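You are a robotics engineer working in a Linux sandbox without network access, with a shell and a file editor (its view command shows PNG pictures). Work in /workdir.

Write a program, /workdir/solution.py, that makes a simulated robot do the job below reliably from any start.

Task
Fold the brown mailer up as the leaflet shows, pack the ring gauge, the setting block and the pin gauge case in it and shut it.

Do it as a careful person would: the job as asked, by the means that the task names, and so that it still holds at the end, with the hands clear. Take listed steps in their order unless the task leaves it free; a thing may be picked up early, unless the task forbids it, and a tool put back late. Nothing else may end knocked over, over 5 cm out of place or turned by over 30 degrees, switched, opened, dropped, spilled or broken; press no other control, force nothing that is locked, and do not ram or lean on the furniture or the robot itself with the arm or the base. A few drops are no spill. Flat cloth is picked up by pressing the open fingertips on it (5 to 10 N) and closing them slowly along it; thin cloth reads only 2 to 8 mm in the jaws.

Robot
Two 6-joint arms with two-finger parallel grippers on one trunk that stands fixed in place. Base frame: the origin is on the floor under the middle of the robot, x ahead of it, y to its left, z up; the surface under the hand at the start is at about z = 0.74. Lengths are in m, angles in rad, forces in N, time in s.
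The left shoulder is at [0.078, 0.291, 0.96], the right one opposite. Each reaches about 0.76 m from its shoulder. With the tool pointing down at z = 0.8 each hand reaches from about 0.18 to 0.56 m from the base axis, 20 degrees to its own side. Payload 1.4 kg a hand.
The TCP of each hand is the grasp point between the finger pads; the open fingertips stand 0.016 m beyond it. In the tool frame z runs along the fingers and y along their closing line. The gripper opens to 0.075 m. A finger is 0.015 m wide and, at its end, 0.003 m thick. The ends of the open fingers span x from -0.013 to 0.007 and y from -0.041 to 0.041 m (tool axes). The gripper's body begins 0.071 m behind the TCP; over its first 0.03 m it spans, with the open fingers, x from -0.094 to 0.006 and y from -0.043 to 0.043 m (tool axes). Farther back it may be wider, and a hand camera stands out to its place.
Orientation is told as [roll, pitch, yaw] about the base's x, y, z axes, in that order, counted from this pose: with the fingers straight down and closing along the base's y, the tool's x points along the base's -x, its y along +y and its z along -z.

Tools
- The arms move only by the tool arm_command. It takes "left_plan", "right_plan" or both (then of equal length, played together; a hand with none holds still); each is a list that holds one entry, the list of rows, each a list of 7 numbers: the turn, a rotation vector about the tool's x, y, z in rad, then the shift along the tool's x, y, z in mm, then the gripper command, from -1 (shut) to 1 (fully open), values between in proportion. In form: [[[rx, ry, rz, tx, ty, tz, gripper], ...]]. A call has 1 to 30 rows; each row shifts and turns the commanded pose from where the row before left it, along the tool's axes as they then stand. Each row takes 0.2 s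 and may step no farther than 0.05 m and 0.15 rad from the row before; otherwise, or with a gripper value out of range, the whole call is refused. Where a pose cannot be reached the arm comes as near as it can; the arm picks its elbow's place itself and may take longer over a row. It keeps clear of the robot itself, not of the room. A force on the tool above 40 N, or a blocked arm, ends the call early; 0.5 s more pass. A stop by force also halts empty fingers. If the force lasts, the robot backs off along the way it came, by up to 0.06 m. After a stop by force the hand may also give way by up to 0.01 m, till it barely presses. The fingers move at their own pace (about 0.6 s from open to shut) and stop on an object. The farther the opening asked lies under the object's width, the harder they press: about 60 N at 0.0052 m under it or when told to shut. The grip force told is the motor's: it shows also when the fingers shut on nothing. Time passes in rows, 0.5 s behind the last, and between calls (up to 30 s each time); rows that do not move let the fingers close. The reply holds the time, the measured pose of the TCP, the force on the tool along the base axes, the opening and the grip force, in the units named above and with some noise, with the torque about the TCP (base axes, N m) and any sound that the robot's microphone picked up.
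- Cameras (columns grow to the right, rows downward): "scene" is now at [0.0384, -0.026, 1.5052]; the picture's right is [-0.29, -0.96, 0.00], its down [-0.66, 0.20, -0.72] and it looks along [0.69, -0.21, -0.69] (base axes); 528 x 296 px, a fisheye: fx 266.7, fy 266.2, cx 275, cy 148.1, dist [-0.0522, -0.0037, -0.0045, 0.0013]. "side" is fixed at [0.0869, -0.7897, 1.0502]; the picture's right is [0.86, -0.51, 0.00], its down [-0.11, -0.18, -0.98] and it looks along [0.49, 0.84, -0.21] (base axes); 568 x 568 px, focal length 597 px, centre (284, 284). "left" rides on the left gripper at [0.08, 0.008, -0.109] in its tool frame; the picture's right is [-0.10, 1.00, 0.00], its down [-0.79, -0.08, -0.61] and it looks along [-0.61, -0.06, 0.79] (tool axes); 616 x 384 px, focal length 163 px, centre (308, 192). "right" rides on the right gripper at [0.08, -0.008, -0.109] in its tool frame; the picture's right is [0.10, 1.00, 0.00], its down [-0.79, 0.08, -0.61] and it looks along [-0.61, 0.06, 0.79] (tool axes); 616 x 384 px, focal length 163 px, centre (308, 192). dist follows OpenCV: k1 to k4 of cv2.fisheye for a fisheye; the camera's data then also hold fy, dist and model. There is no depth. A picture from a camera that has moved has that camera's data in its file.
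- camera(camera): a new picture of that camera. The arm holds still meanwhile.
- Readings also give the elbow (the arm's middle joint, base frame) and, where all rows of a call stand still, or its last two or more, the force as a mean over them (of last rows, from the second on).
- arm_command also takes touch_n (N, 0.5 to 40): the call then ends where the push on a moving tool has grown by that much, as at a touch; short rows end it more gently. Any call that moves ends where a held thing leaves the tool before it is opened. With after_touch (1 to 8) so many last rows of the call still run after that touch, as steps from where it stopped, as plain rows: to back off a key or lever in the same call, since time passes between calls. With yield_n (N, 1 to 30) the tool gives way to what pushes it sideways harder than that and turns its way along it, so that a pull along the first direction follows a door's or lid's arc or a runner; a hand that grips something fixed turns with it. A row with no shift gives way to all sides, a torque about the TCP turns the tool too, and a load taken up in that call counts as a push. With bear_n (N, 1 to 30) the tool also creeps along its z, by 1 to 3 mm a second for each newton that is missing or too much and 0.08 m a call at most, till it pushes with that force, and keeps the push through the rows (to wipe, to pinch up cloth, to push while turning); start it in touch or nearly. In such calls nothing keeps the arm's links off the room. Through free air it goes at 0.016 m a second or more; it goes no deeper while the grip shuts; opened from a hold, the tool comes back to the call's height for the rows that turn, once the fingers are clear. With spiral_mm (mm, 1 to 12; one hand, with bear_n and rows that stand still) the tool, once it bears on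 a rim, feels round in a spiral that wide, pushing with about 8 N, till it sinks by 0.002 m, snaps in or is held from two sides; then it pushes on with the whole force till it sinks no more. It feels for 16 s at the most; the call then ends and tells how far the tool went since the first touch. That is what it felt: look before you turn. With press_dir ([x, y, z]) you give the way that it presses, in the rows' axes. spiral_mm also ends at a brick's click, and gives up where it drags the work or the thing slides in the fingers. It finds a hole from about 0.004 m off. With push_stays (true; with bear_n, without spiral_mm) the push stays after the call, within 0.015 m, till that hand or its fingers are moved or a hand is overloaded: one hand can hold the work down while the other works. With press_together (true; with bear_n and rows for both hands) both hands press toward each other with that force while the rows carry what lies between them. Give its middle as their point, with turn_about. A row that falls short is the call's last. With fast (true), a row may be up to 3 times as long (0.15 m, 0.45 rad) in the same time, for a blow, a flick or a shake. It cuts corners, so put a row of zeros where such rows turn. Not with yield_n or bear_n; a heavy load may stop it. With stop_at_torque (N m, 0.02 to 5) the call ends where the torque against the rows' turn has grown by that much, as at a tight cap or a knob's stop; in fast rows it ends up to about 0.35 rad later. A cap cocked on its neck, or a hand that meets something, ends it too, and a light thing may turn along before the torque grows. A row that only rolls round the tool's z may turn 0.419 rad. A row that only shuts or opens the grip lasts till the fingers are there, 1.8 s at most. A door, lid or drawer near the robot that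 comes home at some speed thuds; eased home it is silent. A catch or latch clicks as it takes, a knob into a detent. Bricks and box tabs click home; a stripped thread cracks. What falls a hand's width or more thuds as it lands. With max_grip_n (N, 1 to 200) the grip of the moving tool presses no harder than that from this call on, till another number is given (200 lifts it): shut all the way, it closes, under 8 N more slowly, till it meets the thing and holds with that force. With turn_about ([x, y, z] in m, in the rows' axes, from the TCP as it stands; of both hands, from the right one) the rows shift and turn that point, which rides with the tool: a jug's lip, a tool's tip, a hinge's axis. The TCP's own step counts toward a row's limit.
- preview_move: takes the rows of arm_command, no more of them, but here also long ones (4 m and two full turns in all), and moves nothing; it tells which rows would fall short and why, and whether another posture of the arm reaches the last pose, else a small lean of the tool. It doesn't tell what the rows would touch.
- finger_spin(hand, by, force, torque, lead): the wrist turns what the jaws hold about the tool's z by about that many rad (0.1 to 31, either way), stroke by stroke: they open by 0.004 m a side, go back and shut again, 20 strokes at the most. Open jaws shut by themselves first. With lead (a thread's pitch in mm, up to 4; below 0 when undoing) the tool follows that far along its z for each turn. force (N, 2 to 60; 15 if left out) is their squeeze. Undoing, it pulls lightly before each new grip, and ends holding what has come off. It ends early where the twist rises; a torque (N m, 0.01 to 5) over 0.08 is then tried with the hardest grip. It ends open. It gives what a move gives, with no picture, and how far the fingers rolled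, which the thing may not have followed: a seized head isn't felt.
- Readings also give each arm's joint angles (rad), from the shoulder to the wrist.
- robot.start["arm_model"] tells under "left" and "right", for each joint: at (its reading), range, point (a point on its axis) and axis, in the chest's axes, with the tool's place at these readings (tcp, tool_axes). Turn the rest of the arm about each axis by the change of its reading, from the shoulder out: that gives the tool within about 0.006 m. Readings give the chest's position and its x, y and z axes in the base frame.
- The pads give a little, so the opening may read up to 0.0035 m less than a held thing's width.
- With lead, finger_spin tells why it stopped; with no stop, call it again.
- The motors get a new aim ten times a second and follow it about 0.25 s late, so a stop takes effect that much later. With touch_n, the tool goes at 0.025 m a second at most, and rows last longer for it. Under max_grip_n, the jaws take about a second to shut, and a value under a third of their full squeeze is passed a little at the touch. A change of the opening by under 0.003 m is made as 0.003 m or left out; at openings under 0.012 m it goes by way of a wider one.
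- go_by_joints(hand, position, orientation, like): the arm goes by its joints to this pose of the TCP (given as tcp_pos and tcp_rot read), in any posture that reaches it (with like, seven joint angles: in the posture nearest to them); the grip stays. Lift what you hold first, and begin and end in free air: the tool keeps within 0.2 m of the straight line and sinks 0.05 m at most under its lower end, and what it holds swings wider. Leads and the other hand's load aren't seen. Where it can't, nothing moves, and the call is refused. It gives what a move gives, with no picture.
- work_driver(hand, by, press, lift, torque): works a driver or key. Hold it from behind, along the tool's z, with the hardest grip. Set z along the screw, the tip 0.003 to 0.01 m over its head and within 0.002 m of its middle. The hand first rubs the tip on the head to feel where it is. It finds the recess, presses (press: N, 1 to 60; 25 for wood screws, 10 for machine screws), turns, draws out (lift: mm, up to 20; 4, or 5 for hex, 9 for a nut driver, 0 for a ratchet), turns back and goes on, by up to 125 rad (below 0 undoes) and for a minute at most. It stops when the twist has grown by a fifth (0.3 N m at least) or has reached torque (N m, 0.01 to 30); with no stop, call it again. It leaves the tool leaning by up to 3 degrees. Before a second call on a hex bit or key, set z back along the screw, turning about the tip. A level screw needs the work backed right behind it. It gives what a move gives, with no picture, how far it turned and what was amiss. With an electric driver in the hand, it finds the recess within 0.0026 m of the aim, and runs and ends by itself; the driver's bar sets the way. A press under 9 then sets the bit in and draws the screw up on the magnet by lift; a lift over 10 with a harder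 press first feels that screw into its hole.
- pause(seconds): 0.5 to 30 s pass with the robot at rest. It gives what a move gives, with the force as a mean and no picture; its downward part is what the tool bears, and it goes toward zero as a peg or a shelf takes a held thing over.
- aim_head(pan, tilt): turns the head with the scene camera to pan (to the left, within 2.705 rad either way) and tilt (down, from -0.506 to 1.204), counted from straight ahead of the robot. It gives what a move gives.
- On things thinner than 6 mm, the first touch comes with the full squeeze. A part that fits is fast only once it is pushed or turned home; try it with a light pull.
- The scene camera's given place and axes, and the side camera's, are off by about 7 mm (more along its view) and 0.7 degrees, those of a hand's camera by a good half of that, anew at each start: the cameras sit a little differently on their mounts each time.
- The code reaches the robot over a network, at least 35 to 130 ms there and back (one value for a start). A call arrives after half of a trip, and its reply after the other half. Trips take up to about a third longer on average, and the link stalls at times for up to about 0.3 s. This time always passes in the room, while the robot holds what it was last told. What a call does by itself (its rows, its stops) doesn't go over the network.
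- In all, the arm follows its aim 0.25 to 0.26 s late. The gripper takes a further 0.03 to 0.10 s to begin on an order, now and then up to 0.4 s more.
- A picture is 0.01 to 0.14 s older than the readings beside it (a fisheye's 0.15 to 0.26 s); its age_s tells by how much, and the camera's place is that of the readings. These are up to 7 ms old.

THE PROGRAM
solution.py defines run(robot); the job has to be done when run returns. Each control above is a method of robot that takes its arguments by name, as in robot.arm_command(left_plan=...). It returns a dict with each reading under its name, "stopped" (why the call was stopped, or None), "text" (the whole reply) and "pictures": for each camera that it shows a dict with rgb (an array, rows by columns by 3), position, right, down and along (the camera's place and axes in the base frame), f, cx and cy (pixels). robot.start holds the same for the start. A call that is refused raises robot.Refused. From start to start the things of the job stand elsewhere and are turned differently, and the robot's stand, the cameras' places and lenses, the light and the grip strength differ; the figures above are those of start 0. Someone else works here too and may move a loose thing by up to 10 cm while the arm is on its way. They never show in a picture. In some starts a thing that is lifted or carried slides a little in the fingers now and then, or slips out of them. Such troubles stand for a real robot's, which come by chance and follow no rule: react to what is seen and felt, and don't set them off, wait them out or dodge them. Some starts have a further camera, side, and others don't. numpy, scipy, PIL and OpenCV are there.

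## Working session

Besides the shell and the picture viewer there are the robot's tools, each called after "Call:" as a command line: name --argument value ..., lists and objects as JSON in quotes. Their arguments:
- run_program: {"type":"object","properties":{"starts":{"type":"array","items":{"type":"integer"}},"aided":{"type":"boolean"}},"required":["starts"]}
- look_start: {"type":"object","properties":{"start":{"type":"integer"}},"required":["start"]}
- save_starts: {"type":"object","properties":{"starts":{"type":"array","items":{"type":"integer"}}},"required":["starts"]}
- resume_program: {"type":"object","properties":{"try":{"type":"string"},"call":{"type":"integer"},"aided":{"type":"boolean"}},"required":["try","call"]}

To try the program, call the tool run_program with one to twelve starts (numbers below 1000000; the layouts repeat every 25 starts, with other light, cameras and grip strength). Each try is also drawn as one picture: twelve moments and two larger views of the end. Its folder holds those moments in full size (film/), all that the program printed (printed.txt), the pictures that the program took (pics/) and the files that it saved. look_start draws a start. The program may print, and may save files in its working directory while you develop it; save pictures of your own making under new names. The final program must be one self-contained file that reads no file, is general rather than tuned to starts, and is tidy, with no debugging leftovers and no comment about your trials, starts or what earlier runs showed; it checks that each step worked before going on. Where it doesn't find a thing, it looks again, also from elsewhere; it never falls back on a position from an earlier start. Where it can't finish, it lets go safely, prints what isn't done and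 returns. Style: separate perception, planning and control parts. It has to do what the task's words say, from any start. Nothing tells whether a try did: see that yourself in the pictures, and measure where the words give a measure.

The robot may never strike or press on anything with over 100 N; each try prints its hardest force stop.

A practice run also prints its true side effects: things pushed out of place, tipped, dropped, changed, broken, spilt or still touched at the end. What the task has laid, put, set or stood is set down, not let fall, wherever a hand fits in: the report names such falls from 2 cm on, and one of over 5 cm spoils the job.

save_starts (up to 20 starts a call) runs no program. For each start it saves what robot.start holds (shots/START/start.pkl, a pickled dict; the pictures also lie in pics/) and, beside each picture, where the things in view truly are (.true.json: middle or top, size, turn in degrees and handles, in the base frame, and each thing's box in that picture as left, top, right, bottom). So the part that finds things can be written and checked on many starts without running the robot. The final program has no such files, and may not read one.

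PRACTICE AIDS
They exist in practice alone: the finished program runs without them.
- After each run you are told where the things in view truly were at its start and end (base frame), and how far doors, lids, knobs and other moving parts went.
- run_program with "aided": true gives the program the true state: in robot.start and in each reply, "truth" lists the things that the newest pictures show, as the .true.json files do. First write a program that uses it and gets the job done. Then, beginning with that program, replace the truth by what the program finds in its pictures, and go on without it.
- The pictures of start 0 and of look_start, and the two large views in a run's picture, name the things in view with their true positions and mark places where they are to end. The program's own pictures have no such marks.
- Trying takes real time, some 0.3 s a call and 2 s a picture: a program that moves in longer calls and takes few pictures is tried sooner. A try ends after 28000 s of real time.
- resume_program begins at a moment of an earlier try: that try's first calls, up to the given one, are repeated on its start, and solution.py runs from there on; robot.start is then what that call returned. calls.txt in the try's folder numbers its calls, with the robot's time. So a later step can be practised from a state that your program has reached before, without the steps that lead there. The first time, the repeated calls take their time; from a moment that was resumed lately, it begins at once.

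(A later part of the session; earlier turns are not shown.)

Call:
run_program --starts '[0,1,2,5,7,11,13,14,17,18,19,24]' --aided true

```text
start 0: the program ran to its end; ended at 57 s after 41 calls; force stops 0; side effects: none; picture: runs/075_start0/film.png
truly, at the start (base frame, m): brown mailer middle [0.406, -0.03, 0.741], turned -68.0 degrees; ring gauge middle [0.526, 0.323, 0.748], turned -11.0 degrees; brown mailer inside top [0.409, -0.029, 0.743], turned -68.0 degrees; setting block middle [0.338, 0.319, 0.748], turned -43.0 degrees; pin gauge case middle [0.623, -0.304, 0.748], turned 59.0 degrees; brown mailer front wall middle [0.315, -0.067, 0.741], turned to 0.0 degrees (shut 90.0, open 0.0); brown mailer right front ear middle [0.364, -0.185, 0.741], turned to -0.0 degrees (shut 90.0, open 0.0); brown mailer left inner wall middle [0.323, 0.172, 0.741], turned to 0.0 degrees (shut 90.0, open 0.0); brown mailer left wall top middle [0.338, 0.136, 0.741], turned to 0.0 degrees (shut 90.0, open 0.0); brown mailer right outer wall middle [0.459, -0.16, 0.741], turned to -0.0 degrees (shut 90.0, open 0.0); brown mailer left front ear middle [0.268, 0.051, 0.741], turned to -0.0 degrees (shut 90.0, open 0.0); brown mailer left outer wall middle [0.353, 0.099, 0.741], turned to 0.0 degrees (shut 90.0, open 0.0); brown mailer right wall top middle [0.474, -0.197, 0.741], turned to 0.0 degrees (shut 90.0, open 0.0); brown mailer back wall middle [0.496, 0.007, 0.741], turned to -0.0 degrees (shut 90.0, open 0.0); brown mailer left back ear middle [0.447, 0.124, 0.741], turned to 0.0 degrees (shut 90.0, open 0.0); brown mailer right inner wall middle [0.488, -0.233, 0.741], turned to 0.0 degrees (shut 90.0, open 0.0)
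truly, at the end (base frame, m): brown mailer middle [0.406, -0.03, 0.741], turned -68.0 degrees; ring gauge middle [0.526, 0.323, 0.748], turned -11.0 degrees; brown mailer inside top [0.409, -0.029, 0.743], turned -68.0 degrees; setting block middle [0.338, 0.319, 0.748], turned -43.0 degrees; pin gauge case middle [0.623, -0.304, 0.748], turned 59.0 degrees; brown mailer right front ear middle [0.364, -0.185, 0.741], turned to -0.0 degrees (shut 90.0, open 0.0); brown mailer left inner wall middle [0.323, 0.172, 0.741], turned to 0.0 degrees (shut 90.0, open 0.0); brown mailer right inner wall middle [0.488, -0.233, 0.741], turned to 0.0 degrees (shut 90.0, open 0.0); brown mailer right wall top middle [0.474, -0.197, 0.741], turned to 0.0 degrees (shut 90.0, open 0.0); brown mailer left wall top middle [0.338, 0.136, 0.741], turned to 0.0 degrees (shut 90.0, open 0.0); brown mailer right outer wall middle [0.459, -0.16, 0.741], turned to -0.0 degrees (shut 90.0, open 0.0); brown mailer left outer wall middle [0.353, 0.099, 0.741], turned to 0.0 degrees (shut 90.0, open 0.0); brown mailer left back ear middle [0.447, 0.124, 0.741], turned to 0.0 degrees (shut 90.0, open 0.0); brown mailer front wall middle [0.315, -0.067, 0.741], turned to 0.0 degrees (shut 90.0, open 0.0); brown mailer left lid wing middle [0.54, 0.154, 0.741], turned to 0.0 degrees (shut 90.0, open 0.0); brown mailer left front ear middle [0.268, 0.051, 0.741], turned to -0.0 degrees (shut 90.0, open 0.0)
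truly, parts that move: brown mailer front wall turns from 90 (shut) to 0 (open) degrees: 0 at the start, 0 to 0 on the way, 0 at the end; brown mailer right front ear turns from 90 (shut) to 0 (open) degrees: -0 at the start, -0 to -0 on the way, -0 at the end; brown mailer left inner wall turns from 90 (shut) to 0 (open) degrees: 0 at the start, 0 to 0 on the way, 0 at the end; brown mailer left wall top turns from 90 (shut) to 0 (open) degrees: 0 at the start, 0 to 0 on the way, 0 at the end; brown mailer right outer wall turns from 90 (shut) to 0 (open) degrees: -0 at the start, -0 to -0 on the way, -0 at the end; brown mailer left front ear turns from 90 (shut) to 0 (open) degrees: -0 at the start, -0 to -0 on the way, -0 at the end; brown mailer left outer wall turns from 90 (shut) to 0 (open) degrees: 0 at the start, 0 to 0 on the way, 0 at the end; brown mailer right wall top turns from 90 (shut) to 0 (open) degrees: 0 at the start, 0 to 0 on the way, 0 at the end

start 1: the program ran to its end; ended at 56 s after 41 calls; force stops 0; side effects: none; picture: runs/075_start1/film.png
truly, at the start (base frame, m): brown mailer middle [0.306, 0.0, 0.741], turned -108.0 degrees; ring gauge middle [0.392, 0.327, 0.748], turned -48.0 degrees; brown mailer inside top [0.309, -0.001, 0.743], turned -108.0 degrees; setting block middle [0.501, 0.241, 0.748], turned -22.0 degrees; pin gauge case middle [0.315, -0.308, 0.748], turned 179.0 degrees; brown mailer right outer wall middle [0.262, -0.132, 0.741], turned to -0.0 degrees (shut 90.0, open 0.0); brown mailer right back ear middle [0.357, -0.151, 0.741], turned to 0.0 degrees (shut 90.0, open 0.0); brown mailer right wall top middle [0.249, -0.17, 0.741], turned to 0.0 degrees (shut 90.0, open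 0.0); brown mailer right inner wall middle [0.237, -0.208, 0.741], turned to 0.0 degrees (shut 90.0, open 0.0); brown mailer left inner wall middle [0.374, 0.208, 0.741], turned to 0.0 degrees (shut 90.0, open 0.0); brown mailer left wall top middle [0.362, 0.171, 0.741], turned to 0.0 degrees (shut 90.0, open 0.0); brown mailer back wall middle [0.399, -0.03, 0.741], turned to -0.0 degrees (shut 90.0, open 0.0); brown mailer left outer wall middle [0.35, 0.133, 0.741], turned to 0.0 degrees (shut 90.0, open 0.0); brown mailer right front ear middle [0.174, -0.09, 0.741], turned to -0.0 degrees (shut 90.0, open 0.0); brown mailer left front ear middle [0.254, 0.152, 0.741], turned to -0.0 degrees (shut 90.0, open 0.0); brown mailer right lid wing middle [0.453, -0.174, 0.741], turned to 0.0 degrees (shut 90.0, open 0.0)
truly, at the end (base frame, m): brown mailer middle [0.306, 0.0, 0.741], turned -108.0 degrees; ring gauge middle [0.392, 0.327, 0.748], turned -48.0 degrees; brown mailer inside top [0.309, -0.001, 0.743], turned -108.0 degrees; setting block middle [0.501, 0.241, 0.748], turned -22.0 degrees; pin gauge case middle [0.315, -0.308, 0.748], turned 179.0 degrees; brown mailer right inner wall middle [0.237, -0.208, 0.741], turned to 0.0 degrees (shut 90.0, open 0.0); brown mailer left inner wall middle [0.374, 0.208, 0.741], turned to 0.0 degrees (shut 90.0, open 0.0); brown mailer right wall top middle [0.249, -0.17, 0.741], turned to 0.0 degrees (shut 90.0, open 0.0); brown mailer left wall top middle [0.362, 0.171, 0.741], turned to 0.0 degrees (shut 90.0, open 0.0); brown mailer right back ear middle [0.357, -0.151, 0.741], turned to 0.0 degrees (shut 90.0, open 0.0); brown mailer left front ear middle [0.254, 0.152, 0.741], turned to -0.0 degrees (shut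 90.0, open 0.0); brown mailer right outer wall middle [0.262, -0.132, 0.741], turned to -0.0 degrees (shut 90.0, open 0.0); brown mailer right lid wing middle [0.453, -0.174, 0.741], turned to 0.0 degrees (shut 90.0, open 0.0); brown mailer left outer wall middle [0.35, 0.133, 0.741], turned to 0.0 degrees (shut 90.0, open 0.0); brown mailer right front ear middle [0.174, -0.09, 0.741], turned to -0.0 degrees (shut 90.0, open 0.0); brown mailer left back ear middle [0.437, 0.091, 0.741], turned to 0.0 degrees (shut 90.0, open 0.0)
truly, parts that move: brown mailer right outer wall turns from 90 (shut) to 0 (open) degrees: -0 at the start, -0 to -0 on the way, -0 at the end; brown mailer right back ear turns from 90 (shut) to 0 (open) degrees: 0 at the start, 0 to 0 on the way, 0 at the end; brown mailer right wall top turns from 90 (shut) to 0 (open) degrees: 0 at the start, 0 to 0 on the way, 0 at the end; brown mailer right inner wall turns from 90 (shut) to 0 (open) degrees: 0 at the start, 0 to 0 on the way, 0 at the end; brown mailer left inner wall turns from 90 (shut) to 0 (open) degrees: 0 at the start, 0 to 0 on the way, 0 at the end; brown mailer left wall top turns from 90 (shut) to 0 (open) degrees: 0 at the start, 0 to 0 on the way, 0 at the end; brown mailer back wall turns from 90 (shut) to 0 (open) degrees: -0 at the start, -0 to -0 on the way, -0 at the end; brown mailer left outer wall turns from 90 (shut) to 0 (open) degrees: 0 at the start, 0 to 0 on the way, 0 at the end

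start 2: the program ran to its end; ended at 58 s after 41 calls; force stops 0; side effects: none; picture: runs/075_start2/film.png
truly, at the start (base frame, m): brown mailer middle [0.389, 0.031, 0.741], turned -88.0 degrees; ring gauge middle [0.727, 0.368, 0.748], turned -105.0 degrees; brown mailer inside top [0.393, 0.031, 0.743], turned -88.0 degrees; setting block middle [0.535, 0.274, 0.748], turned 149.0 degrees; pin gauge case middle [0.511, -0.377, 0.748], turned -105.0 degrees; brown mailer right front ear middle [0.297, -0.1, 0.741], turned to -0.0 degrees (shut 90.0, open 0.0); brown mailer front wall middle [0.292, 0.027, 0.741], turned to 0.0 degrees (shut 90.0, open 0.0); brown mailer right outer wall middle [0.394, -0.109, 0.741], turned to -0.0 degrees (shut 90.0, open 0.0); brown mailer right wall top middle [0.396, -0.149, 0.741], turned to 0.0 degrees (shut 90.0, open 0.0); brown mailer right inner wall middle [0.397, -0.188, 0.741], turned to 0.0 degrees (shut 90.0, open 0.0); brown mailer right back ear middle [0.491, -0.093, 0.741], turned to 0.0 degrees (shut 90.0, open 0.0); brown mailer left front ear middle [0.288, 0.155, 0.741], turned to -0.0 degrees (shut 90.0, open 0.0); brown mailer back wall middle [0.488, 0.034, 0.741], turned to -0.0 degrees (shut 90.0, open 0.0); brown mailer left inner wall middle [0.382, 0.25, 0.741], turned to 0.0 degrees (shut 90.0, open 0.0); brown mailer left outer wall middle [0.385, 0.171, 0.741], turned to 0.0 degrees (shut 90.0, open 0.0); brown mailer left wall top middle [0.383, 0.211, 0.741], turned to 0.0 degrees (shut 90.0, open 0.0)
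truly, at the end (base frame, m): brown mailer middle [0.389, 0.031, 0.741], turned -88.0 degrees; ring gauge middle [0.727, 0.368, 0.748], turned -105.0 degrees; brown mailer inside top [0.393, 0.031, 0.743], turned -88.0 degrees; setting block middle [0.535, 0.274, 0.748], turned 149.0 degrees; pin gauge case middle [0.511, -0.377, 0.748], turned -105.0 degrees; brown mailer left inner wall middle [0.382, 0.25, 0.741], turned to 0.0 degrees (shut 90.0, open 0.0); brown mailer left wall top middle [0.383, 0.211, 0.741], turned to 0.0 degrees (shut 90.0, open 0.0); brown mailer right inner wall middle [0.397, -0.188, 0.741], turned to 0.0 degrees (shut 90.0, open 0.0); brown mailer left front ear middle [0.288, 0.155, 0.741], turned to -0.0 degrees (shut 90.0, open 0.0); brown mailer left outer wall middle [0.385, 0.171, 0.741], turned to 0.0 degrees (shut 90.0, open 0.0); brown mailer right wall top middle [0.396, -0.149, 0.741], turned to 0.0 degrees (shut 90.0, open 0.0); brown mailer left back ear middle [0.482, 0.162, 0.741], turned to 0.0 degrees (shut 90.0, open 0.0); brown mailer right front ear middle [0.297, -0.1, 0.741], turned to -0.0 degrees (shut 90.0, open 0.0); brown mailer right outer wall middle [0.394, -0.109, 0.741], turned to -0.0 degrees (shut 90.0, open 0.0); brown mailer right back ear middle [0.491, -0.093, 0.741], turned to 0.0 degrees (shut 90.0, open 0.0); brown mailer left lid wing middle [0.58, 0.157, 0.741], turned to 0.0 degrees (shut 90.0, open 0.0)
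truly, parts that move: brown mailer right front ear turns from 90 (shut) to 0 (open) degrees: -0 at the start, -0 to -0 on the way, -0 at the end; brown mailer front wall turns from 90 (shut) to 0 (open) degrees: 0 at the start, 0 to 0 on the way, 0 at the end; brown mailer right outer wall turns from 90 (shut) to 0 (open) degrees: -0 at the start, -0 to -0 on the way, -0 at the end; brown mailer right wall top turns from 90 (shut) to 0 (open) degrees: 0 at the start, 0 to 0 on the way, 0 at the end; brown mailer right inner wall turns from 90 (shut) to 0 (open) degrees: 0 at the start, 0 to 0 on the way, 0 at the end; brown mailer right back ear turns from 90 (shut) to 0 (open) degrees: 0 at the start, 0 to 0 on the way, 0 at the end; brown mailer left front ear turns from 90 (shut) to 0 (open) degrees: -0 at the start, -0 to -0 on the way, -0 at the end; brown mailer back wall turns from 90 (shut) to 0 (open) degrees: -0 at the start, -0 to -0 on the way, -0 at the end

start 5: the program ran to its end; ended at 58 s after 41 calls; force stops 0; side effects: none; picture: runs/075_start5/film.png
truly, at the start (base frame, m): brown mailer middle [0.328, -0.159, 0.741], turned -73.0 degrees; ring gauge middle [0.256, 0.138, 0.748], turned -80.0 degrees; brown mailer inside top [0.331, -0.158, 0.743], turned -73.0 degrees; setting block middle [0.552, 0.188, 0.748], turned -123.0 degrees; pin gauge case middle [0.271, -0.491, 0.748], turned 21.0 degrees; brown mailer left inner wall middle [0.265, 0.051, 0.741], turned to 0.0 degrees (shut 90.0, open 0.0); brown mailer left wall top middle [0.276, 0.014, 0.741], turned to 0.0 degrees (shut 90.0, open 0.0); brown mailer left outer wall middle [0.288, -0.025, 0.741], turned to -0.0 degrees (shut 90.0, open 0.0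); brown mailer left front ear middle [0.199, -0.064, 0.741], turned to -0.0 degrees (shut 90.0, open 0.0); brown mailer left back ear middle [0.384, -0.009, 0.741], turned to 0.0 degrees (shut 90.0, open 0.0); brown mailer right front ear middle [0.271, -0.309, 0.741], turned to -0.0 degrees (shut 90.0, open 0.0); brown mailer right outer wall middle [0.367, -0.293, 0.741], turned to 0.0 degrees (shut 90.0, open 0.0); brown mailer front wall middle [0.234, -0.187, 0.741], turned to 0.0 degrees (shut 90.0, open 0.0); brown mailer right wall top middle [0.379, -0.331, 0.741], turned to 0.0 degrees (shut 90.0, open 0.0); brown mailer right inner wall middle [0.39, -0.369, 0.741], turned to 0.0 degrees (shut 90.0, open 0.0); brown mailer right back ear middle [0.457, -0.254, 0.741], turned to 0.0 degrees (shut 90.0, open 0.0)
truly, at the end (base frame, m): brown mailer middle [0.328, -0.159, 0.741], turned -73.0 degrees; ring gauge middle [0.256, 0.138, 0.748], turned -80.0 degrees; brown mailer inside top [0.331, -0.158, 0.743], turned -73.0 degrees; setting block middle [0.552, 0.188, 0.748], turned -123.0 degrees; pin gauge case middle [0.271, -0.491, 0.748], turned 21.0 degrees; brown mailer right front ear middle [0.271, -0.309, 0.741], turned to -0.0 degrees (shut 90.0, open 0.0); brown mailer right inner wall middle [0.39, -0.369, 0.741], turned to 0.0 degrees (shut 90.0, open 0.0); brown mailer right wall top middle [0.379, -0.331, 0.741], turned to 0.0 degrees (shut 90.0, open 0.0); brown mailer right outer wall middle [0.367, -0.293, 0.741], turned to 0.0 degrees (shut 90.0, open 0.0); brown mailer right back ear middle [0.457, -0.254, 0.741], turned to 0.0 degrees (shut 90.0, open 0.0); brown mailer front wall middle [0.234, -0.187, 0.741], turned to 0.0 degrees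 (shut 90.0, open 0.0); brown mailer back wall middle [0.422, -0.131, 0.741], turned to 0.0 degrees (shut 90.0, open 0.0); brown mailer right lid wing middle [0.548, -0.218, 0.742], turned to 0.0 degrees (shut 90.0, open 0.0); brown mailer left inner wall middle [0.265, 0.051, 0.741], turned to 0.0 degrees (shut 90.0, open 0.0); brown mailer left front ear middle [0.199, -0.064, 0.741], turned to -0.0 degrees (shut 90.0, open 0.0); brown mailer left wall top middle [0.276, 0.014, 0.741], turned to 0.0 degrees (shut 90.0, open 0.0)
truly, parts that move: brown mailer left inner wall turns from 90 (shut) to 0 (open) degrees: 0 at the start, 0 to 0 on the way, 0 at the end; brown mailer left wall top turns from 90 (shut) to 0 (open) degrees: 0 at the start, 0 to 0 on the way, 0 at the end; brown mailer left outer wall turns from 90 (shut) to 0 (open) degrees: -0 at the start, -0 to -0 on the way, -0 at the end; brown mailer left front ear turns from 90 (shut) to 0 (open) degrees: -0 at the start, -0 to -0 on the way, -0 at the end; brown mailer left back ear turns from 90 (shut) to 0 (open) degrees: 0 at the start, 0 to 0 on the way, 0 at the end; brown mailer right front ear turns from 90 (shut) to 0 (open) degrees: -0 at the start, -0 to -0 on the way, -0 at the end; brown mailer right outer wall turns from 90 (shut) to 0 (open) degrees: 0 at the start, 0 to 0 on the way, 0 at the end; brown mailer front wall turns from 90 (shut) to 0 (open) degrees: 0 at the start, 0 to 0 on the way, 0 at the end

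start 7: the program ran to its end; ended at 56 s after 41 calls; force stops 0; side effects: none; picture: runs/075_start7/film.png
truly, at the start (base frame, m): brown mailer middle [0.375, -0.025, 0.741], turned -79.0 degrees; ring gauge middle [0.448, 0.342, 0.748], turned -44.0 degrees; brown mailer inside top [0.379, -0.024, 0.743], turned -79.0 degrees; setting block middle [0.659, 0.227, 0.748], turned 126.0 degrees; pin gauge case middle [0.626, -0.335, 0.748], turned -178.0 degrees; brown mailer left wall top middle [0.34, 0.152, 0.741], turned to 0.0 degrees (shut 90.0, open 0.0); brown mailer left inner wall middle [0.333, 0.19, 0.741], turned to 0.0 degrees (shut 90.0, open 0.0); brown mailer left outer wall middle [0.348, 0.113, 0.741], turned to 0.0 degrees (shut 90.0, open 0.0); brown mailer left front ear middle [0.256, 0.082, 0.741], turned to -0.0 degrees (shut 90.0, open 0.0); brown mailer front wall middle [0.279, -0.043, 0.741], turned to 0.0 degrees (shut 90.0, open 0.0); brown mailer left back ear middle [0.445, 0.119, 0.741], turned to 0.0 degrees (shut 90.0, open 0.0); brown mailer right front ear middle [0.304, -0.168, 0.741], turned to -0.0 degrees (shut 90.0, open 0.0); brown mailer right outer wall middle [0.402, -0.162, 0.741], turned to -0.0 degrees (shut 90.0, open 0.0); brown mailer right wall top middle [0.409, -0.201, 0.741], turned to 0.0 degrees (shut 90.0, open 0.0); brown mailer back wall middle [0.471, -0.006, 0.741], turned to -0.0 degrees (shut 90.0, open 0.0); brown mailer left lid wing middle [0.543, 0.13, 0.741], turned to 0.0 degrees (shut 90.0, open 0.0)
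truly, at the end (base frame, m): brown mailer middle [0.375, -0.025, 0.741], turned -79.0 degrees; ring gauge middle [0.448, 0.342, 0.748], turned -44.0 degrees; brown mailer inside top [0.379, -0.024, 0.743], turned -79.0 degrees; setting block middle [0.659, 0.227, 0.748], turned 126.0 degrees; pin gauge case middle [0.626, -0.335, 0.748], turned -178.0 degrees; brown mailer right inner wall middle [0.417, -0.24, 0.741], turned to 0.0 degrees (shut 90.0, open 0.0); brown mailer left inner wall middle [0.333, 0.19, 0.741], turned to 0.0 degrees (shut 90.0, open 0.0); brown mailer right wall top middle [0.409, -0.201, 0.741], turned to 0.0 degrees (shut 90.0, open 0.0); brown mailer right front ear middle [0.304, -0.168, 0.741], turned to -0.0 degrees (shut 90.0, open 0.0); brown mailer left wall top middle [0.34, 0.152, 0.741], turned to 0.0 degrees (shut 90.0, open 0.0); brown mailer right outer wall middle [0.402, -0.162, 0.741], turned to -0.0 degrees (shut 90.0, open 0.0); brown mailer left outer wall middle [0.348, 0.113, 0.741], turned to 0.0 degrees (shut 90.0, open 0.0); brown mailer left back ear middle [0.445, 0.119, 0.741], turned to 0.0 degrees (shut 90.0, open 0.0); brown mailer left front ear middle [0.256, 0.082, 0.741], turned to -0.0 degrees (shut 90.0, open 0.0); brown mailer right back ear middle [0.494, -0.131, 0.741], turned to 0.0 degrees (shut 90.0, open 0.0); brown mailer front wall middle [0.279, -0.043, 0.741], turned to 0.0 degrees (shut 90.0, open 0.0)
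truly, parts that move: brown mailer left wall top turns from 90 (shut) to 0 (open) degrees: 0 at the start, 0 to 0 on the way, 0 at the end; brown mailer left inner wall turns from 90 (shut) to 0 (open) degrees: 0 at the start, 0 to 0 on the way, 0 at the end; brown mailer left outer wall turns from 90 (shut) to 0 (open) degrees: 0 at the start, 0 to 0 on the way, 0 at the end; brown mailer left front ear turns from 90 (shut) to 0 (open) degrees: -0 at the start, -0 to -0 on the way, -0 at the end; brown mailer front wall turns from 90 (shut) to 0 (open) degrees: 0 at the start, 0 to 0 on the way, 0 at the end; brown mailer left back ear turns from 90 (shut) to 0 (open) degrees: 0 at the start, 0 to 0 on the way, 0 at the end; brown mailer right front ear turns from 90 (shut) to 0 (open) degrees: -0 at the start, -0 to -0 on the way, -0 at the end; brown mailer right outer wall turns from 90 (shut) to 0 (open) degrees: -0 at the start, -0 to -0 on the way, -0 at the end

start 11: the program ran to its end; ended at 59 s after 41 calls; force stops 0; side effects: none; picture: runs/075_start11/film.png
truly, at the start (base frame, m): brown mailer middle [0.269, -0.123, 0.741], turned -81.0 degrees; ring gauge middle [0.284, 0.201, 0.748], turned 103.0 degrees; brown mailer inside top [0.273, -0.123, 0.743], turned -81.0 degrees; setting block middle [0.534, 0.247, 0.748], turned 56.0 degrees; pin gauge case middle [0.467, -0.393, 0.748], turned 156.0 degrees; brown mailer left back ear middle [0.344, 0.019, 0.741], turned to 0.0 degrees (shut 90.0, open 0.0); brown mailer right back ear middle [0.386, -0.233, 0.741], turned to 0.0 degrees (shut 90.0, open 0.0); brown mailer back wall middle [0.366, -0.107, 0.741], turned to -0.0 degrees (shut 90.0, open 0.0); brown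 mailer left wall top middle [0.24, 0.054, 0.741], turned to 0.0 degrees (shut 90.0, open 0.0); brown mailer left inner wall middle [0.234, 0.093, 0.741], turned to 0.0 degrees (shut 90.0, open 0.0); brown mailer right outer wall middle [0.292, -0.261, 0.741], turned to -0.0 degrees (shut 90.0, open 0.0); brown mailer left outer wall middle [0.246, 0.015, 0.741], turned to 0.0 degrees (shut 90.0, open 0.0); brown mailer left lid wing middle [0.442, 0.026, 0.741], turned to 0.0 degrees (shut 90.0, open 0.0); brown mailer right wall top middle [0.299, -0.301, 0.741], turned to 0.0 degrees (shut 90.0, open 0.0); brown mailer right lid wing middle [0.481, -0.209, 0.741], turned to 0.0 degrees (shut 90.0, open 0.0); brown mailer lid middle [0.461, -0.091, 0.741], turned to -0.0 degrees (shut 90.0, open 0.0)
truly, at the end (base frame, m): brown mailer middle [0.269, -0.123, 0.741], turned -81.0 degrees; ring gauge middle [0.284, 0.201, 0.748], turned 103.0 degrees; brown mailer inside top [0.273, -0.123, 0.743], turned -81.0 degrees; setting block middle [0.534, 0.247, 0.748], turned 56.0 degrees; pin gauge case middle [0.467, -0.393, 0.748], turned 156.0 degrees; brown mailer right inner wall middle [0.305, -0.339, 0.741], turned to 0.0 degrees (shut 90.0, open 0.0); brown mailer right wall top middle [0.299, -0.301, 0.741], turned to 0.0 degrees (shut 90.0, open 0.0); brown mailer right outer wall middle [0.292, -0.261, 0.741], turned to -0.0 degrees (shut 90.0, open 0.0); brown mailer right front ear middle [0.195, -0.265, 0.741], turned to -0.0 degrees (shut 90.0, open 0.0); brown mailer right back ear middle [0.386, -0.233, 0.741], turned to 0.0 degrees (shut 90.0, open 0.0); brown mailer right lid wing middle [0.481, -0.209, 0.741], turned to 0.0 degrees (shut 90.0,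 open 0.0); brown mailer front wall middle [0.173, -0.139, 0.741], turned to 0.0 degrees (shut 90.0, open 0.0); brown mailer back wall middle [0.366, -0.107, 0.741], turned to -0.0 degrees (shut 90.0, open 0.0); brown mailer left inner wall middle [0.234, 0.093, 0.741], turned to 0.0 degrees (shut 90.0, open 0.0); brown mailer lid middle [0.461, -0.091, 0.741], turned to -0.0 degrees (shut 90.0, open 0.0); brown mailer left wall top middle [0.24, 0.054, 0.741], turned to 0.0 degrees (shut 90.0, open 0.0)
truly, parts that move: brown mailer left back ear turns from 90 (shut) to 0 (open) degrees: 0 at the start, 0 to 0 on the way, 0 at the end; brown mailer right back ear turns from 90 (shut) to 0 (open) degrees: 0 at the start, 0 to 0 on the way, 0 at the end; brown mailer back wall turns from 90 (shut) to 0 (open) degrees: -0 at the start, -0 to -0 on the way, -0 at the end; brown mailer left wall top turns from 90 (shut) to 0 (open) degrees: 0 at the start, 0 to 0 on the way, 0 at the end; brown mailer left inner wall turns from 90 (shut) to 0 (open) degrees: 0 at the start, 0 to 0 on the way, 0 at the end; brown mailer right outer wall turns from 90 (shut) to 0 (open) degrees: -0 at the start, -0 to -0 on the way, -0 at the end; brown mailer left outer wall turns from 90 (shut) to 0 (open) degrees: 0 at the start, 0 to 0 on the way, 0 at the end; brown mailer left lid wing turns from 90 (shut) to 0 (open) degrees: 0 at the start, 0 to 0 on the way, 0 at the end

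start 13: the program ran to its end; ended at 57 s after 41 calls; force stops 0; side effects: none; picture: runs/075_start13/film.png
truly, at the start (base frame, m): brown mailer middle [0.347, -0.122, 0.741], turned -59.0 degrees; ring gauge middle [0.39, 0.222, 0.748], turned 10.0 degrees; brown mailer inside top [0.35, -0.12, 0.743], turned -59.0 degrees; setting block middle [0.577, 0.155, 0.748], turned -33.0 degrees; pin gauge case middle [0.522, -0.357, 0.748], turned 54.0 degrees; brown mailer front wall middle [0.263, -0.172, 0.741], turned to 0.0 degrees (shut 90.0, open 0.0); brown mailer left inner wall middle [0.235, 0.066, 0.741], turned to 0.0 degrees (shut 90.0, open 0.0); brown mailer left wall top middle [0.255, 0.032, 0.741], turned to 0.0 degrees (shut 90.0, open 0.0); brown mailer left outer wall middle [0.275, -0.002, 0.741], turned to -0.0 degrees (shut 90.0, open 0.0); brown mailer right front ear middle [0.329, -0.281, 0.741], turned to -0.0 degrees (shut 90.0, open 0.0); brown mailer left back ear middle [0.364, 0.037, 0.741], turned to 0.0 degrees (shut 90.0, open 0.0); brown mailer left front ear middle [0.198, -0.062, 0.741], turned to -0.0 degrees (shut 90.0, open 0.0); brown mailer right outer wall middle [0.418, -0.243, 0.741], turned to -0.0 degrees (shut 90.0, open 0.0); brown mailer back wall middle [0.431, -0.072, 0.741], turned to -0.0 degrees (shut 90.0, open 0.0); brown mailer right wall top middle [0.439, -0.277, 0.741], turned to 0.0 degrees (shut 90.0, open 0.0); brown mailer left lid wing middle [0.453, 0.08, 0.741], turned to 0.0 degrees (shut 90.0, open 0.0)
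truly, at the end (base frame, m): brown mailer middle [0.347, -0.122, 0.741], turned -59.0 degrees; ring gauge middle [0.39, 0.222, 0.748], turned 10.0 degrees; brown mailer inside top [0.35, -0.12, 0.743], turned -59.0 degrees; setting block middle [0.577, 0.155, 0.748], turned -33.0 degrees; pin gauge case middle [0.522, -0.357, 0.748], turned 54.0 degrees; brown mailer right front ear middle [0.329, -0.281, 0.741], turned to -0.0 degrees (shut 90.0, open 0.0); brown mailer right inner wall middle [0.459, -0.311, 0.741], turned to 0.0 degrees (shut 90.0, open 0.0); brown mailer right wall top middle [0.439, -0.277, 0.741], turned to 0.0 degrees (shut 90.0, open 0.0); brown mailer right outer wall middle [0.418, -0.243, 0.741], turned to -0.0 degrees (shut 90.0, open 0.0); brown mailer front wall middle [0.263, -0.172, 0.741], turned to 0.0 degrees (shut 90.0, open 0.0); brown mailer right back ear middle [0.495, -0.182, 0.741], turned to 0.0 degrees (shut 90.0, open 0.0); brown mailer left inner wall middle [0.235, 0.066, 0.741], turned to 0.0 degrees (shut 90.0, open 0.0); brown mailer left front ear middle [0.198, -0.062, 0.741], turned to -0.0 degrees (shut 90.0, open 0.0); brown mailer back wall middle [0.431, -0.072, 0.741], turned to -0.0 degrees (shut 90.0, open 0.0); brown mailer left lid wing middle [0.453, 0.08, 0.741], turned to 0.0 degrees (shut 90.0, open 0.0); brown mailer left wall top middle [0.255, 0.032, 0.741], turned to 0.0 degrees (shut 90.0, open 0.0)
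truly, parts that move: brown mailer front wall turns from 90 (shut) to 0 (open) degrees: 0 at the start, 0 to 0 on the way, 0 at the end; brown mailer left inner wall turns from 90 (shut) to 0 (open) degrees: 0 at the start, 0 to 0 on the way, 0 at the end; brown mailer left wall top turns from 90 (shut) to 0 (open) degrees: 0 at the start, 0 to 0 on the way, 0 at the end; brown mailer left outer wall turns from 90 (shut) to 0 (open) degrees: -0 at the start, -0 to -0 on the way, -0 at the end; brown mailer right front ear turns from 90 (shut) to 0 (open) degrees: -0 at the start, -0 to -0 on the way, -0 at the end; brown mailer left back ear turns from 90 (shut) to 0 (open) degrees: 0 at the start, 0 to 0 on the way, 0 at the end; brown mailer left front ear turns from 90 (shut) to 0 (open) degrees: -0 at the start, -0 to -0 on the way, -0 at the end; brown mailer right outer wall turns from 90 (shut) to 0 (open) degrees: -0 at the start, -0 to -0 on the way, -0 at the end

start 14: the program ran to its end; ended at 57 s after 41 calls; force stops 0; side effects: none; picture: runs/075_start14/film.png
truly, at the start (base frame, m): brown mailer middle [0.433, 0.025, 0.741], turned -96.0 degrees; ring gauge middle [0.622, 0.319, 0.748], turned 59.0 degrees; brown mailer inside top [0.437, 0.024, 0.743], turned -96.0 degrees; setting block middle [0.663, 0.247, 0.748], turned -171.0 degrees; pin gauge case middle [0.735, -0.171, 0.748], turned 7.0 degrees; brown mailer right front ear middle [0.323, -0.091, 0.741], turned to -0.0 degrees (shut 90.0, open 0.0); brown mailer right outer wall middle [0.417, -0.114, 0.741], turned to -0.0 degrees (shut 90.0, open 0.0); brown mailer right wall top middle [0.413, -0.154, 0.741], turned to 0.0 degrees (shut 90.0,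 open 0.0); brown mailer front wall middle [0.336, 0.036, 0.741], turned to 0.0 degrees (shut 90.0, open 0.0); brown mailer right inner wall middle [0.409, -0.193, 0.741], turned to 0.0 degrees (shut 90.0, open 0.0); brown mailer left front ear middle [0.351, 0.162, 0.741], turned to -0.0 degrees (shut 90.0, open 0.0); brown mailer right back ear middle [0.515, -0.113, 0.741], turned to 0.0 degrees (shut 90.0, open 0.0); brown mailer left outer wall middle [0.449, 0.164, 0.741], turned to 0.0 degrees (shut 90.0, open 0.0); brown mailer back wall middle [0.531, 0.014, 0.741], turned to -0.0 degrees (shut 90.0, open 0.0); brown mailer left wall top middle [0.453, 0.204, 0.741], turned to 0.0 degrees (shut 90.0, open 0.0); brown mailer left inner wall middle [0.457, 0.243, 0.741], turned to 0.0 degrees (shut 90.0, open 0.0)
truly, at the end (base frame, m): brown mailer middle [0.433, 0.025, 0.741], turned -96.0 degrees; ring gauge middle [0.622, 0.319, 0.748], turned 59.0 degrees; brown mailer inside top [0.437, 0.024, 0.743], turned -96.0 degrees; setting block middle [0.663, 0.247, 0.748], turned -171.0 degrees; pin gauge case middle [0.735, -0.171, 0.748], turned 7.0 degrees; brown mailer left inner wall middle [0.457, 0.243, 0.741], turned to 0.0 degrees (shut 90.0, open 0.0); brown mailer right inner wall middle [0.409, -0.193, 0.741], turned to 0.0 degrees (shut 90.0, open 0.0); brown mailer left front ear middle [0.351, 0.162, 0.741], turned to -0.0 degrees (shut 90.0, open 0.0); brown mailer left wall top middle [0.453, 0.204, 0.741], turned to 0.0 degrees (shut 90.0, open 0.0); brown mailer right wall top middle [0.413, -0.154, 0.741], turned to 0.0 degrees (shut 90.0, open 0.0); brown mailer left outer wall middle [0.449, 0.164, 0.741], turned to 0.0 degrees (shut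 90.0, open 0.0); brown mailer right front ear middle [0.323, -0.091, 0.741], turned to -0.0 degrees (shut 90.0, open 0.0); brown mailer right outer wall middle [0.417, -0.114, 0.741], turned to -0.0 degrees (shut 90.0, open 0.0); brown mailer left back ear middle [0.543, 0.141, 0.741], turned to 0.0 degrees (shut 90.0, open 0.0); brown mailer right back ear middle [0.515, -0.113, 0.741], turned to 0.0 degrees (shut 90.0, open 0.0); brown mailer front wall middle [0.336, 0.036, 0.741], turned to 0.0 degrees (shut 90.0, open 0.0)
truly, parts that move: brown mailer right front ear turns from 90 (shut) to 0 (open) degrees: -0 at the start, -0 to -0 on the way, -0 at the end; brown mailer right outer wall turns from 90 (shut) to 0 (open) degrees: -0 at the start, -0 to -0 on the way, -0 at the end; brown mailer right wall top turns from 90 (shut) to 0 (open) degrees: 0 at the start, 0 to 0 on the way, 0 at the end; brown mailer front wall turns from 90 (shut) to 0 (open) degrees: 0 at the start, 0 to 0 on the way, 0 at the end; brown mailer right inner wall turns from 90 (shut) to 0 (open) degrees: 0 at the start, 0 to 0 on the way, 0 at the end; brown mailer left front ear turns from 90 (shut) to 0 (open) degrees: -0 at the start, -0 to -0 on the way, -0 at the end; brown mailer right back ear turns from 90 (shut) to 0 (open) degrees: 0 at the start, 0 to 0 on the way, 0 at the end; brown mailer left outer wall turns from 90 (shut) to 0 (open) degrees: 0 at the start, 0 to 0 on the way, 0 at the end

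start 17: the program crashed; ended at 30 s after 23 calls; force stops 0; side effects: none; picture: runs/075_start17/film.png
truly, at the start (base frame, m): brown mailer middle [0.283, -0.013, 0.741], turned -114.0 degrees; ring gauge middle [0.468, 0.212, 0.748], turned 99.0 degrees; brown mailer inside top [0.286, -0.015, 0.743], turned -114.0 degrees; setting block middle [0.477, 0.145, 0.748], turned 6.0 degrees; pin gauge case middle [0.487, -0.472, 0.748], turned 177.0 degrees; brown mailer right back ear middle [0.318, -0.169, 0.741], turned to 0.0 degrees (shut 90.0, open 0.0); brown mailer right outer wall middle [0.225, -0.141, 0.741], turned to -0.0 degrees (shut 90.0, open 0.0); brown mailer right wall top middle [0.209, -0.177, 0.741], turned to 0.0 degrees (shut 90.0, open 0.0); brown mailer right inner wall middle [0.193, -0.213, 0.741], turned to 0.0 degrees (shut 90.0, open 0.0); brown mailer back wall middle [0.372, -0.054, 0.741], turned to -0.0 degrees (shut 90.0, open 0.0); brown mailer right lid wing middle [0.411, -0.202, 0.741], turned to 0.0 degrees (shut 90.0, open 0.0); brown mailer right front ear middle [0.142, -0.09, 0.741], turned to -0.0 degrees (shut 90.0, open 0.0); brown mailer lid middle [0.46, -0.093, 0.741], turned to -0.0 degrees (shut 90.0, open 0.0); brown mailer front wall middle [0.193, 0.027, 0.741], turned to 0.0 degrees (shut 90.0, open 0.0); brown mailer left back ear middle [0.423, 0.063, 0.741], turned to 0.0 degrees (shut 90.0, open 0.0); brown mailer tuck flap middle [0.545, -0.131, 0.741], turned to -0.0 degrees (shut 90.0, open 0.0)
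truly, at the end (base frame, m): brown mailer middle [0.283, -0.013, 0.741], turned -114.0 degrees; ring gauge middle [0.468, 0.212, 0.748], turned 99.0 degrees; brown mailer inside top [0.286, -0.015, 0.743], turned -114.0 degrees; setting block middle [0.477, 0.145, 0.748], turned 6.0 degrees; pin gauge case middle [0.487, -0.472, 0.748], turned 177.0 degrees; brown mailer right inner wall middle [0.193, -0.213, 0.741], turned to 0.0 degrees (shut 90.0, open 0.0); brown mailer left inner wall middle [0.372, 0.187, 0.741], turned to 0.0 degrees (shut 90.0, open 0.0); brown mailer right lid wing middle [0.411, -0.202, 0.741], turned to 0.0 degrees (shut 90.0, open 0.0); brown mailer right back ear middle [0.318, -0.169, 0.741], turned to 0.0 degrees (shut 90.0, open 0.0); brown mailer right wall top middle [0.209, -0.177, 0.741], turned to 0.0 degrees (shut 90.0, open 0.0); brown mailer left wall top middle [0.356, 0.151, 0.741], turned to 0.0 degrees (shut 90.0, open 0.0); brown mailer left front ear middle [0.247, 0.143, 0.741], turned to -0.0 degrees (shut 90.0, open 0.0); brown mailer right outer wall middle [0.225, -0.141, 0.741], turned to -0.0 degrees (shut 90.0, open 0.0); brown mailer left outer wall middle [0.34, 0.114, 0.741], turned to 0.0 degrees (shut 90.0, open 0.0); brown mailer right front ear middle [0.142, -0.09, 0.741], turned to -0.0 degrees (shut 90.0, open 0.0); brown mailer lid middle [0.46, -0.093, 0.741], turned to -0.0 degrees (shut 90.0, open 0.0)
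truly, parts that move: brown mailer right back ear turns from 90 (shut) to 0 (open) degrees: 0 at the start, 0 to 0 on the way, 0 at the end; brown mailer right outer wall turns from 90 (shut) to 0 (open) degrees: -0 at the start, -0 to -0 on the way, -0 at the end; brown mailer right wall top turns from 90 (shut) to 0 (open) degrees: 0 at the start, 0 to 0 on the way, 0 at the end; brown mailer right inner wall turns from 90 (shut) to 0 (open) degrees: 0 at the start, 0 to 0 on the way, 0 at the end; brown mailer back wall turns from 90 (shut) to 0 (open) degrees: -0 at the start, -0 to -0 on the way, -0 at the end; brown mailer right lid wing turns from 90 (shut) to 0 (open) degrees: 0 at the start, 0 to 0 on the way, 0 at the end; brown mailer right front ear turns from 90 (shut) to 0 (open) degrees: -0 at the start, -0 to -0 on the way, -0 at the end; brown mailer lid turns from 90 (shut) to 0 (open) degrees: -0 at the start, -0 to -0 on the way, -0 at the end
Traceback (most recent call last):
  File "solution.py", line 321, in run
    try: experiment(c)
         ~~~~~~~~~~^^^
  File "solution.py", line 381, in experiment
    c.move(45,**{h:[W(h,*p,75)]*2}); c.snap(h)
    ~~~~~~^^^^^^^^^^^^^^^^^^^^^^^^^
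  File "solution.py", line 235, in move
    done = self.play(path[:30], options or {})
  File "solution.py", line 295, in play
    try: done=super().play(path,options)
              ~~~~~~~~~~~~^^^^^^^^^^^^^^
  File "solution.py", line 244, in play
    self.reply = self.robot.arm_command(**plans, **options)
                 ~~~~~~~~~~~~~~~~~~~~~~^^^^^^^^^^^^^^^^^^^^
Refused: row 1 steps farther than a row can; nothing moved

start 18: the program ran to its end; ended at 61 s after 41 calls; force stops 0; side effects: none; picture: runs/075_start18/film.png
truly, at the start (base frame, m): brown mailer middle [0.253, 0.026, 0.741], turned -96.0 degrees; ring gauge middle [0.449, 0.208, 0.748], turned -2.0 degrees; brown mailer inside top [0.257, 0.026, 0.743], turned -96.0 degrees; setting block middle [0.383, 0.268, 0.748], turned 110.0 degrees; pin gauge case middle [0.441, -0.376, 0.748], turned 38.0 degrees; brown mailer right back ear middle [0.336, -0.111, 0.741], turned to 0.0 degrees (shut 90.0, open 0.0); brown mailer left back ear middle [0.363, 0.143, 0.741], turned to 0.0 degrees (shut 90.0, open 0.0); brown mailer right outer wall middle [0.239, -0.113, 0.741], turned to -0.0 degrees (shut 90.0, open 0.0); brown mailer right wall top middle [0.234, -0.153, 0.741], turned to 0.0 degrees (shut 90.0, open 0.0); brown mailer left wall top middle [0.272, 0.205, 0.741], turned to 0.0 degrees (shut 90.0, open 0.0); brown mailer left outer wall middle [0.268, 0.165, 0.741], turned to 0.0 degrees (shut 90.0, open 0.0); brown mailer right inner wall middle [0.23, -0.192, 0.741], turned to 0.0 degrees (shut 90.0, open 0.0); brown mailer left inner wall middle [0.276, 0.244, 0.741], turned to 0.0 degrees (shut 90.0, open 0.0); brown mailer left lid wing middle [0.459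, 0.124, 0.741], turned to 0.0 degrees (shut 90.0, open 0.0); brown mailer right lid wing middle [0.434, -0.113, 0.741], turned to 0.0 degrees (shut 90.0, open 0.0); brown mailer back wall middle [0.351, 0.016, 0.741], turned to -0.0 degrees (shut 90.0, open 0.0)
truly, at the end (base frame, m): brown mailer middle [0.253, 0.026, 0.741], turned -96.0 degrees; ring gauge middle [0.449, 0.208, 0.748], turned -2.0 degrees; brown mailer inside top [0.257, 0.026, 0.743], turned -96.0 degrees; setting block middle [0.383, 0.268, 0.748], turned 110.0 degrees; pin gauge case middle [0.441, -0.376, 0.748], turned 38.0 degrees; brown mailer left inner wall middle [0.276, 0.244, 0.741], turned to 0.0 degrees (shut 90.0, open 0.0); brown mailer left wall top middle [0.272, 0.205, 0.741], turned to 0.0 degrees (shut 90.0, open 0.0); brown mailer right inner wall middle [0.23, -0.192, 0.741], turned to 0.0 degrees (shut 90.0, open 0.0); brown mailer left outer wall middle [0.268, 0.165, 0.741], turned to 0.0 degrees (shut 90.0, open 0.0); brown mailer right wall top middle [0.234, -0.153, 0.741], turned to 0.0 degrees (shut 90.0, open 0.0); brown mailer left front ear middle [0.17, 0.163, 0.741], turned to -0.0 degrees (shut 90.0, open 0.0); brown mailer left back ear middle [0.363, 0.143, 0.741], turned to 0.0 degrees (shut 90.0, open 0.0); brown mailer right outer wall middle [0.239, -0.113, 0.741], turned to -0.0 degrees (shut 90.0, open 0.0); brown mailer right back ear middle [0.336, -0.111, 0.741], turned to 0.0 degrees (shut 90.0, open 0.0); brown mailer left lid wing middle [0.459, 0.124, 0.741], turned to 0.0 degrees (shut 90.0, open 0.0); brown mailer right lid wing middle [0.434, -0.113, 0.741], turned to 0.0 degrees (shut 90.0, open 0.0)
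truly, parts that move: brown mailer right back ear turns from 90 (shut) to 0 (open) degrees: 0 at the start, 0 to 0 on the way, 0 at the end; brown mailer left back ear turns from 90 (shut) to 0 (open) degrees: 0 at the start, 0 to 0 on the way, 0 at the end; brown mailer right outer wall turns from 90 (shut) to 0 (open) degrees: -0 at the start, -0 to -0 on the way, -0 at the end; brown mailer right wall top turns from 90 (shut) to 0 (open) degrees: 0 at the start, 0 to 0 on the way, 0 at the end; brown mailer left wall top turns from 90 (shut) to 0 (open) degrees: 0 at the start, 0 to 0 on the way, 0 at the end; brown mailer left outer wall turns from 90 (shut) to 0 (open) degrees: 0 at the start, 0 to 0 on the way, 0 at the end; brown mailer right inner wall turns from 90 (shut) to 0 (open) degrees: 0 at the start, 0 to 0 on the way, 0 at the end; brown mailer left inner wall turns from 90 (shut) to 0 (open) degrees: 0 at the start, 0 to 0 on the way, 0 at the end

start 19: the program ran to its end; ended at 57 s after 41 calls; force stops 0; side effects: none; picture: runs/075_start19/film.png
truly, at the start (base frame, m): brown mailer middle [0.288, -0.125, 0.741], turned -94.0 degrees; ring gauge middle [0.483, 0.092, 0.748], turned 23.0 degrees; brown mailer inside top [0.292, -0.125, 0.743], turned -94.0 degrees; setting block middle [0.433, 0.211, 0.748], turned 20.0 degrees; pin gauge case middle [0.445, -0.594, 0.748], turned -13.0 degrees; brown mailer left wall top middle [0.299, 0.055, 0.741], turned to 0.0 degrees (shut 90.0, open 0.0); brown mailer left outer wall middle [0.296, 0.015, 0.741], turned to 0.0 degrees (shut 90.0, open 0.0); brown mailer left inner wall middle [0.301, 0.094, 0.741], turned to 0.0 degrees (shut 90.0, open 0.0); brown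 mailer left front ear middle [0.199, 0.009, 0.741], turned to -0.0 degrees (shut 90.0, open 0.0); brown mailer left back ear middle [0.392, -0.003, 0.741], turned to 0.0 degrees (shut 90.0, open 0.0); brown mailer front wall middle [0.19, -0.118, 0.741], turned to 0.0 degrees (shut 90.0, open 0.0); brown mailer right back ear middle [0.376, -0.258, 0.741], turned to 0.0 degrees (shut 90.0, open 0.0); brown mailer right outer wall middle [0.279, -0.264, 0.741], turned to -0.0 degrees (shut 90.0, open 0.0); brown mailer right wall top middle [0.276, -0.304, 0.741], turned to 0.0 degrees (shut 90.0, open 0.0); brown mailer right inner wall middle [0.274, -0.343, 0.741], turned to 0.0 degrees (shut 90.0, open 0.0); brown mailer back wall middle [0.386, -0.131, 0.741], turned to -0.0 degrees (shut 90.0, open 0.0)
truly, at the end (base frame, m): brown mailer middle [0.288, -0.125, 0.741], turned -94.0 degrees; ring gauge middle [0.483, 0.092, 0.748], turned 23.0 degrees; brown mailer inside top [0.292, -0.125, 0.743], turned -94.0 degrees; setting block middle [0.433, 0.211, 0.748], turned 20.0 degrees; pin gauge case middle [0.445, -0.594, 0.748], turned -13.0 degrees; brown mailer right inner wall middle [0.274, -0.343, 0.741], turned to 0.0 degrees (shut 90.0, open 0.0); brown mailer right wall top middle [0.276, -0.304, 0.741], turned to 0.0 degrees (shut 90.0, open 0.0); brown mailer right outer wall middle [0.279, -0.264, 0.741], turned to -0.0 degrees (shut 90.0, open 0.0); brown mailer right back ear middle [0.376, -0.258, 0.741], turned to 0.0 degrees (shut 90.0, open 0.0); brown mailer right front ear middle [0.183, -0.246, 0.741], turned to -0.0 degrees (shut 90.0, open 0.0); brown mailer right lid wing middle [0.474, -0.256, 0.741], turned to 0.0 degrees (shut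 90.0, open 0.0); brown mailer left inner wall middle [0.301, 0.094, 0.741], turned to 0.0 degrees (shut 90.0, open 0.0); brown mailer back wall middle [0.386, -0.131, 0.741], turned to -0.0 degrees (shut 90.0, open 0.0); brown mailer front wall middle [0.19, -0.118, 0.741], turned to 0.0 degrees (shut 90.0, open 0.0); brown mailer left wall top middle [0.299, 0.055, 0.741], turned to 0.0 degrees (shut 90.0, open 0.0); brown mailer lid middle [0.482, -0.137, 0.741], turned to -0.0 degrees (shut 90.0, open 0.0)
truly, parts that move: brown mailer left wall top turns from 90 (shut) to 0 (open) degrees: 0 at the start, 0 to 0 on the way, 0 at the end; brown mailer left outer wall turns from 90 (shut) to 0 (open) degrees: 0 at the start, 0 to 0 on the way, 0 at the end; brown mailer left inner wall turns from 90 (shut) to 0 (open) degrees: 0 at the start, 0 to 0 on the way, 0 at the end; brown mailer left front ear turns from 90 (shut) to 0 (open) degrees: -0 at the start, -0 to -0 on the way, -0 at the end; brown mailer left back ear turns from 90 (shut) to 0 (open) degrees: 0 at the start, 0 to 0 on the way, 0 at the end; brown mailer front wall turns from 90 (shut) to 0 (open) degrees: 0 at the start, 0 to 0 on the way, 0 at the end; brown mailer right back ear turns from 90 (shut) to 0 (open) degrees: 0 at the start, 0 to 0 on the way, 0 at the end; brown mailer right outer wall turns from 90 (shut) to 0 (open) degrees: -0 at the start, -0 to -0 on the way, -0 at the end

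start 24: the program crashed; ended at 4 s after 4 calls; force stops 0; side effects: none; picture: runs/075_start24/film.png
truly, at the start (base frame, m): brown mailer middle [0.438, -0.043, 0.741], turned -122.0 degrees; ring gauge middle [0.644, 0.222, 0.748], turned 23.0 degrees; brown mailer inside top [0.442, -0.045, 0.743], turned -122.0 degrees; setting block middle [0.509, 0.366, 0.748], turned -125.0 degrees; pin gauge case middle [0.51, -0.505, 0.748], turned 159.0 degrees; brown mailer right front ear middle [0.289, -0.1, 0.741], turned to -0.0 degrees (shut 90.0, open 0.0); brown mailer right outer wall middle [0.364, -0.162, 0.741], turned to -0.0 degrees (shut 90.0, open 0.0); brown mailer right wall top middle [0.343, -0.196, 0.741], turned to 0.0 degrees (shut 90.0, open 0.0); brown mailer front wall middle [0.355, 0.009, 0.741], turned to 0.0 degrees (shut 90.0, open 0.0); brown mailer right inner wall middle [0.322, -0.229, 0.741], turned to 0.0 degrees (shut 90.0, open 0.0); brown mailer right back ear middle [0.452, -0.203, 0.741], turned to 0.0 degrees (shut 90.0, open 0.0); brown mailer back wall middle [0.521, -0.095, 0.741], turned to -0.0 degrees (shut 90.0, open 0.0); brown mailer left front ear middle [0.424, 0.116, 0.741], turned to -0.0 degrees (shut 90.0, open 0.0); brown mailer left outer wall middle [0.512, 0.075, 0.741], turned to 0.0 degrees (shut 90.0, open 0.0); brown mailer right lid wing middle [0.54, -0.248, 0.741], turned to 0.0 degrees (shut 90.0, open 0.0); brown mailer lid middle [0.603, -0.146, 0.741], turned to -0.0 degrees (shut 90.0, open 0.0)
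truly, at the end (base frame, m): brown mailer middle [0.438, -0.043, 0.741], turned -122.0 degrees; ring gauge middle [0.644, 0.222, 0.748], turned 23.0 degrees; brown mailer inside top [0.442, -0.045, 0.743], turned -122.0 degrees; setting block middle [0.509, 0.366, 0.748], turned -125.0 degrees; pin gauge case middle [0.51, -0.505, 0.748], turned 159.0 degrees; brown mailer right inner wall middle [0.322, -0.229, 0.741], turned to 0.0 degrees (shut 90.0, open 0.0); brown mailer right wall top middle [0.343, -0.196, 0.741], turned to 0.0 degrees (shut 90.0, open 0.0); brown mailer right outer wall middle [0.364, -0.162, 0.741], turned to -0.0 degrees (shut 90.0, open 0.0); brown mailer right back ear middle [0.452, -0.203, 0.741], turned to 0.0 degrees (shut 90.0, open 0.0); brown mailer right lid wing middle [0.54, -0.248, 0.741], turned to 0.0 degrees (shut 90.0, open 0.0); brown mailer right front ear middle [0.289, -0.1, 0.741], turned to -0.0 degrees (shut 90.0, open 0.0); brown mailer left front ear middle [0.424, 0.116, 0.741], turned to -0.0 degrees (shut 90.0, open 0.0); brown mailer left inner wall middle [0.554, 0.142, 0.741], turned to 0.0 degrees (shut 90.0, open 0.0); brown mailer left wall top middle [0.534, 0.109, 0.741], turned to 0.0 degrees (shut 90.0, open 0.0)
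truly, parts that move: brown mailer right front ear turns from 90 (shut) to 0 (open) degrees: -0 at the start, -0 to -0 on the way, -0 at the end; brown mailer right outer wall turns from 90 (shut) to 0 (open) degrees: -0 at the start, -0 to -0 on the way, -0 at the end; brown mailer right wall top turns from 90 (shut) to 0 (open) degrees: 0 at the start, 0 to 0 on the way, 0 at the end; brown mailer front wall turns from 90 (shut) to 0 (open) degrees: 0 at the start, 0 to 0 on the way, 0 at the end; brown mailer right inner wall turns from 90 (shut) to 0 (open) degrees: 0 at the start, 0 to 0 on the way, 0 at the end; brown mailer right back ear turns from 90 (shut) to 0 (open) degrees: 0 at the start, 0 to 0 on the way, 0 at the end; brown mailer back wall turns from 90 (shut) to 0 (open) degrees: -0 at the start, -0 to -0 on the way, -0 at the end; brown mailer left front ear turns from 90 (shut) to 0 (open) degrees: -0 at the start, -0 to -0 on the way, -0 at the end
Traceback (most recent call last):
  File "solution.py", line 321, in run
    try: experiment(c)
         ~~~~~~~~~~^^^
  File "solution.py", line 381, in experiment
    c.move(45,**{h:[W(h,*p,75)]*2}); c.snap(h)
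    ~~~~~~^^^^^^^^^^^^^^^^^^^^^^^^^
  File "solution.py", line 235, in move
    done = self.play(path[:30], options or {})
  File "solution.py", line 295, in play
    try: done=super().play(path,options)
              ~~~~~~~~~~~~^^^^^^^^^^^^^^
  File "solution.py", line 244, in play
    self.reply = self.robot.arm_command(**plans, **options)
                 ~~~~~~~~~~~~~~~~~~~~~~^^^^^^^^^^^^^^^^^^^^
Refused: row 1 steps farther than a row can; nothing moved
```

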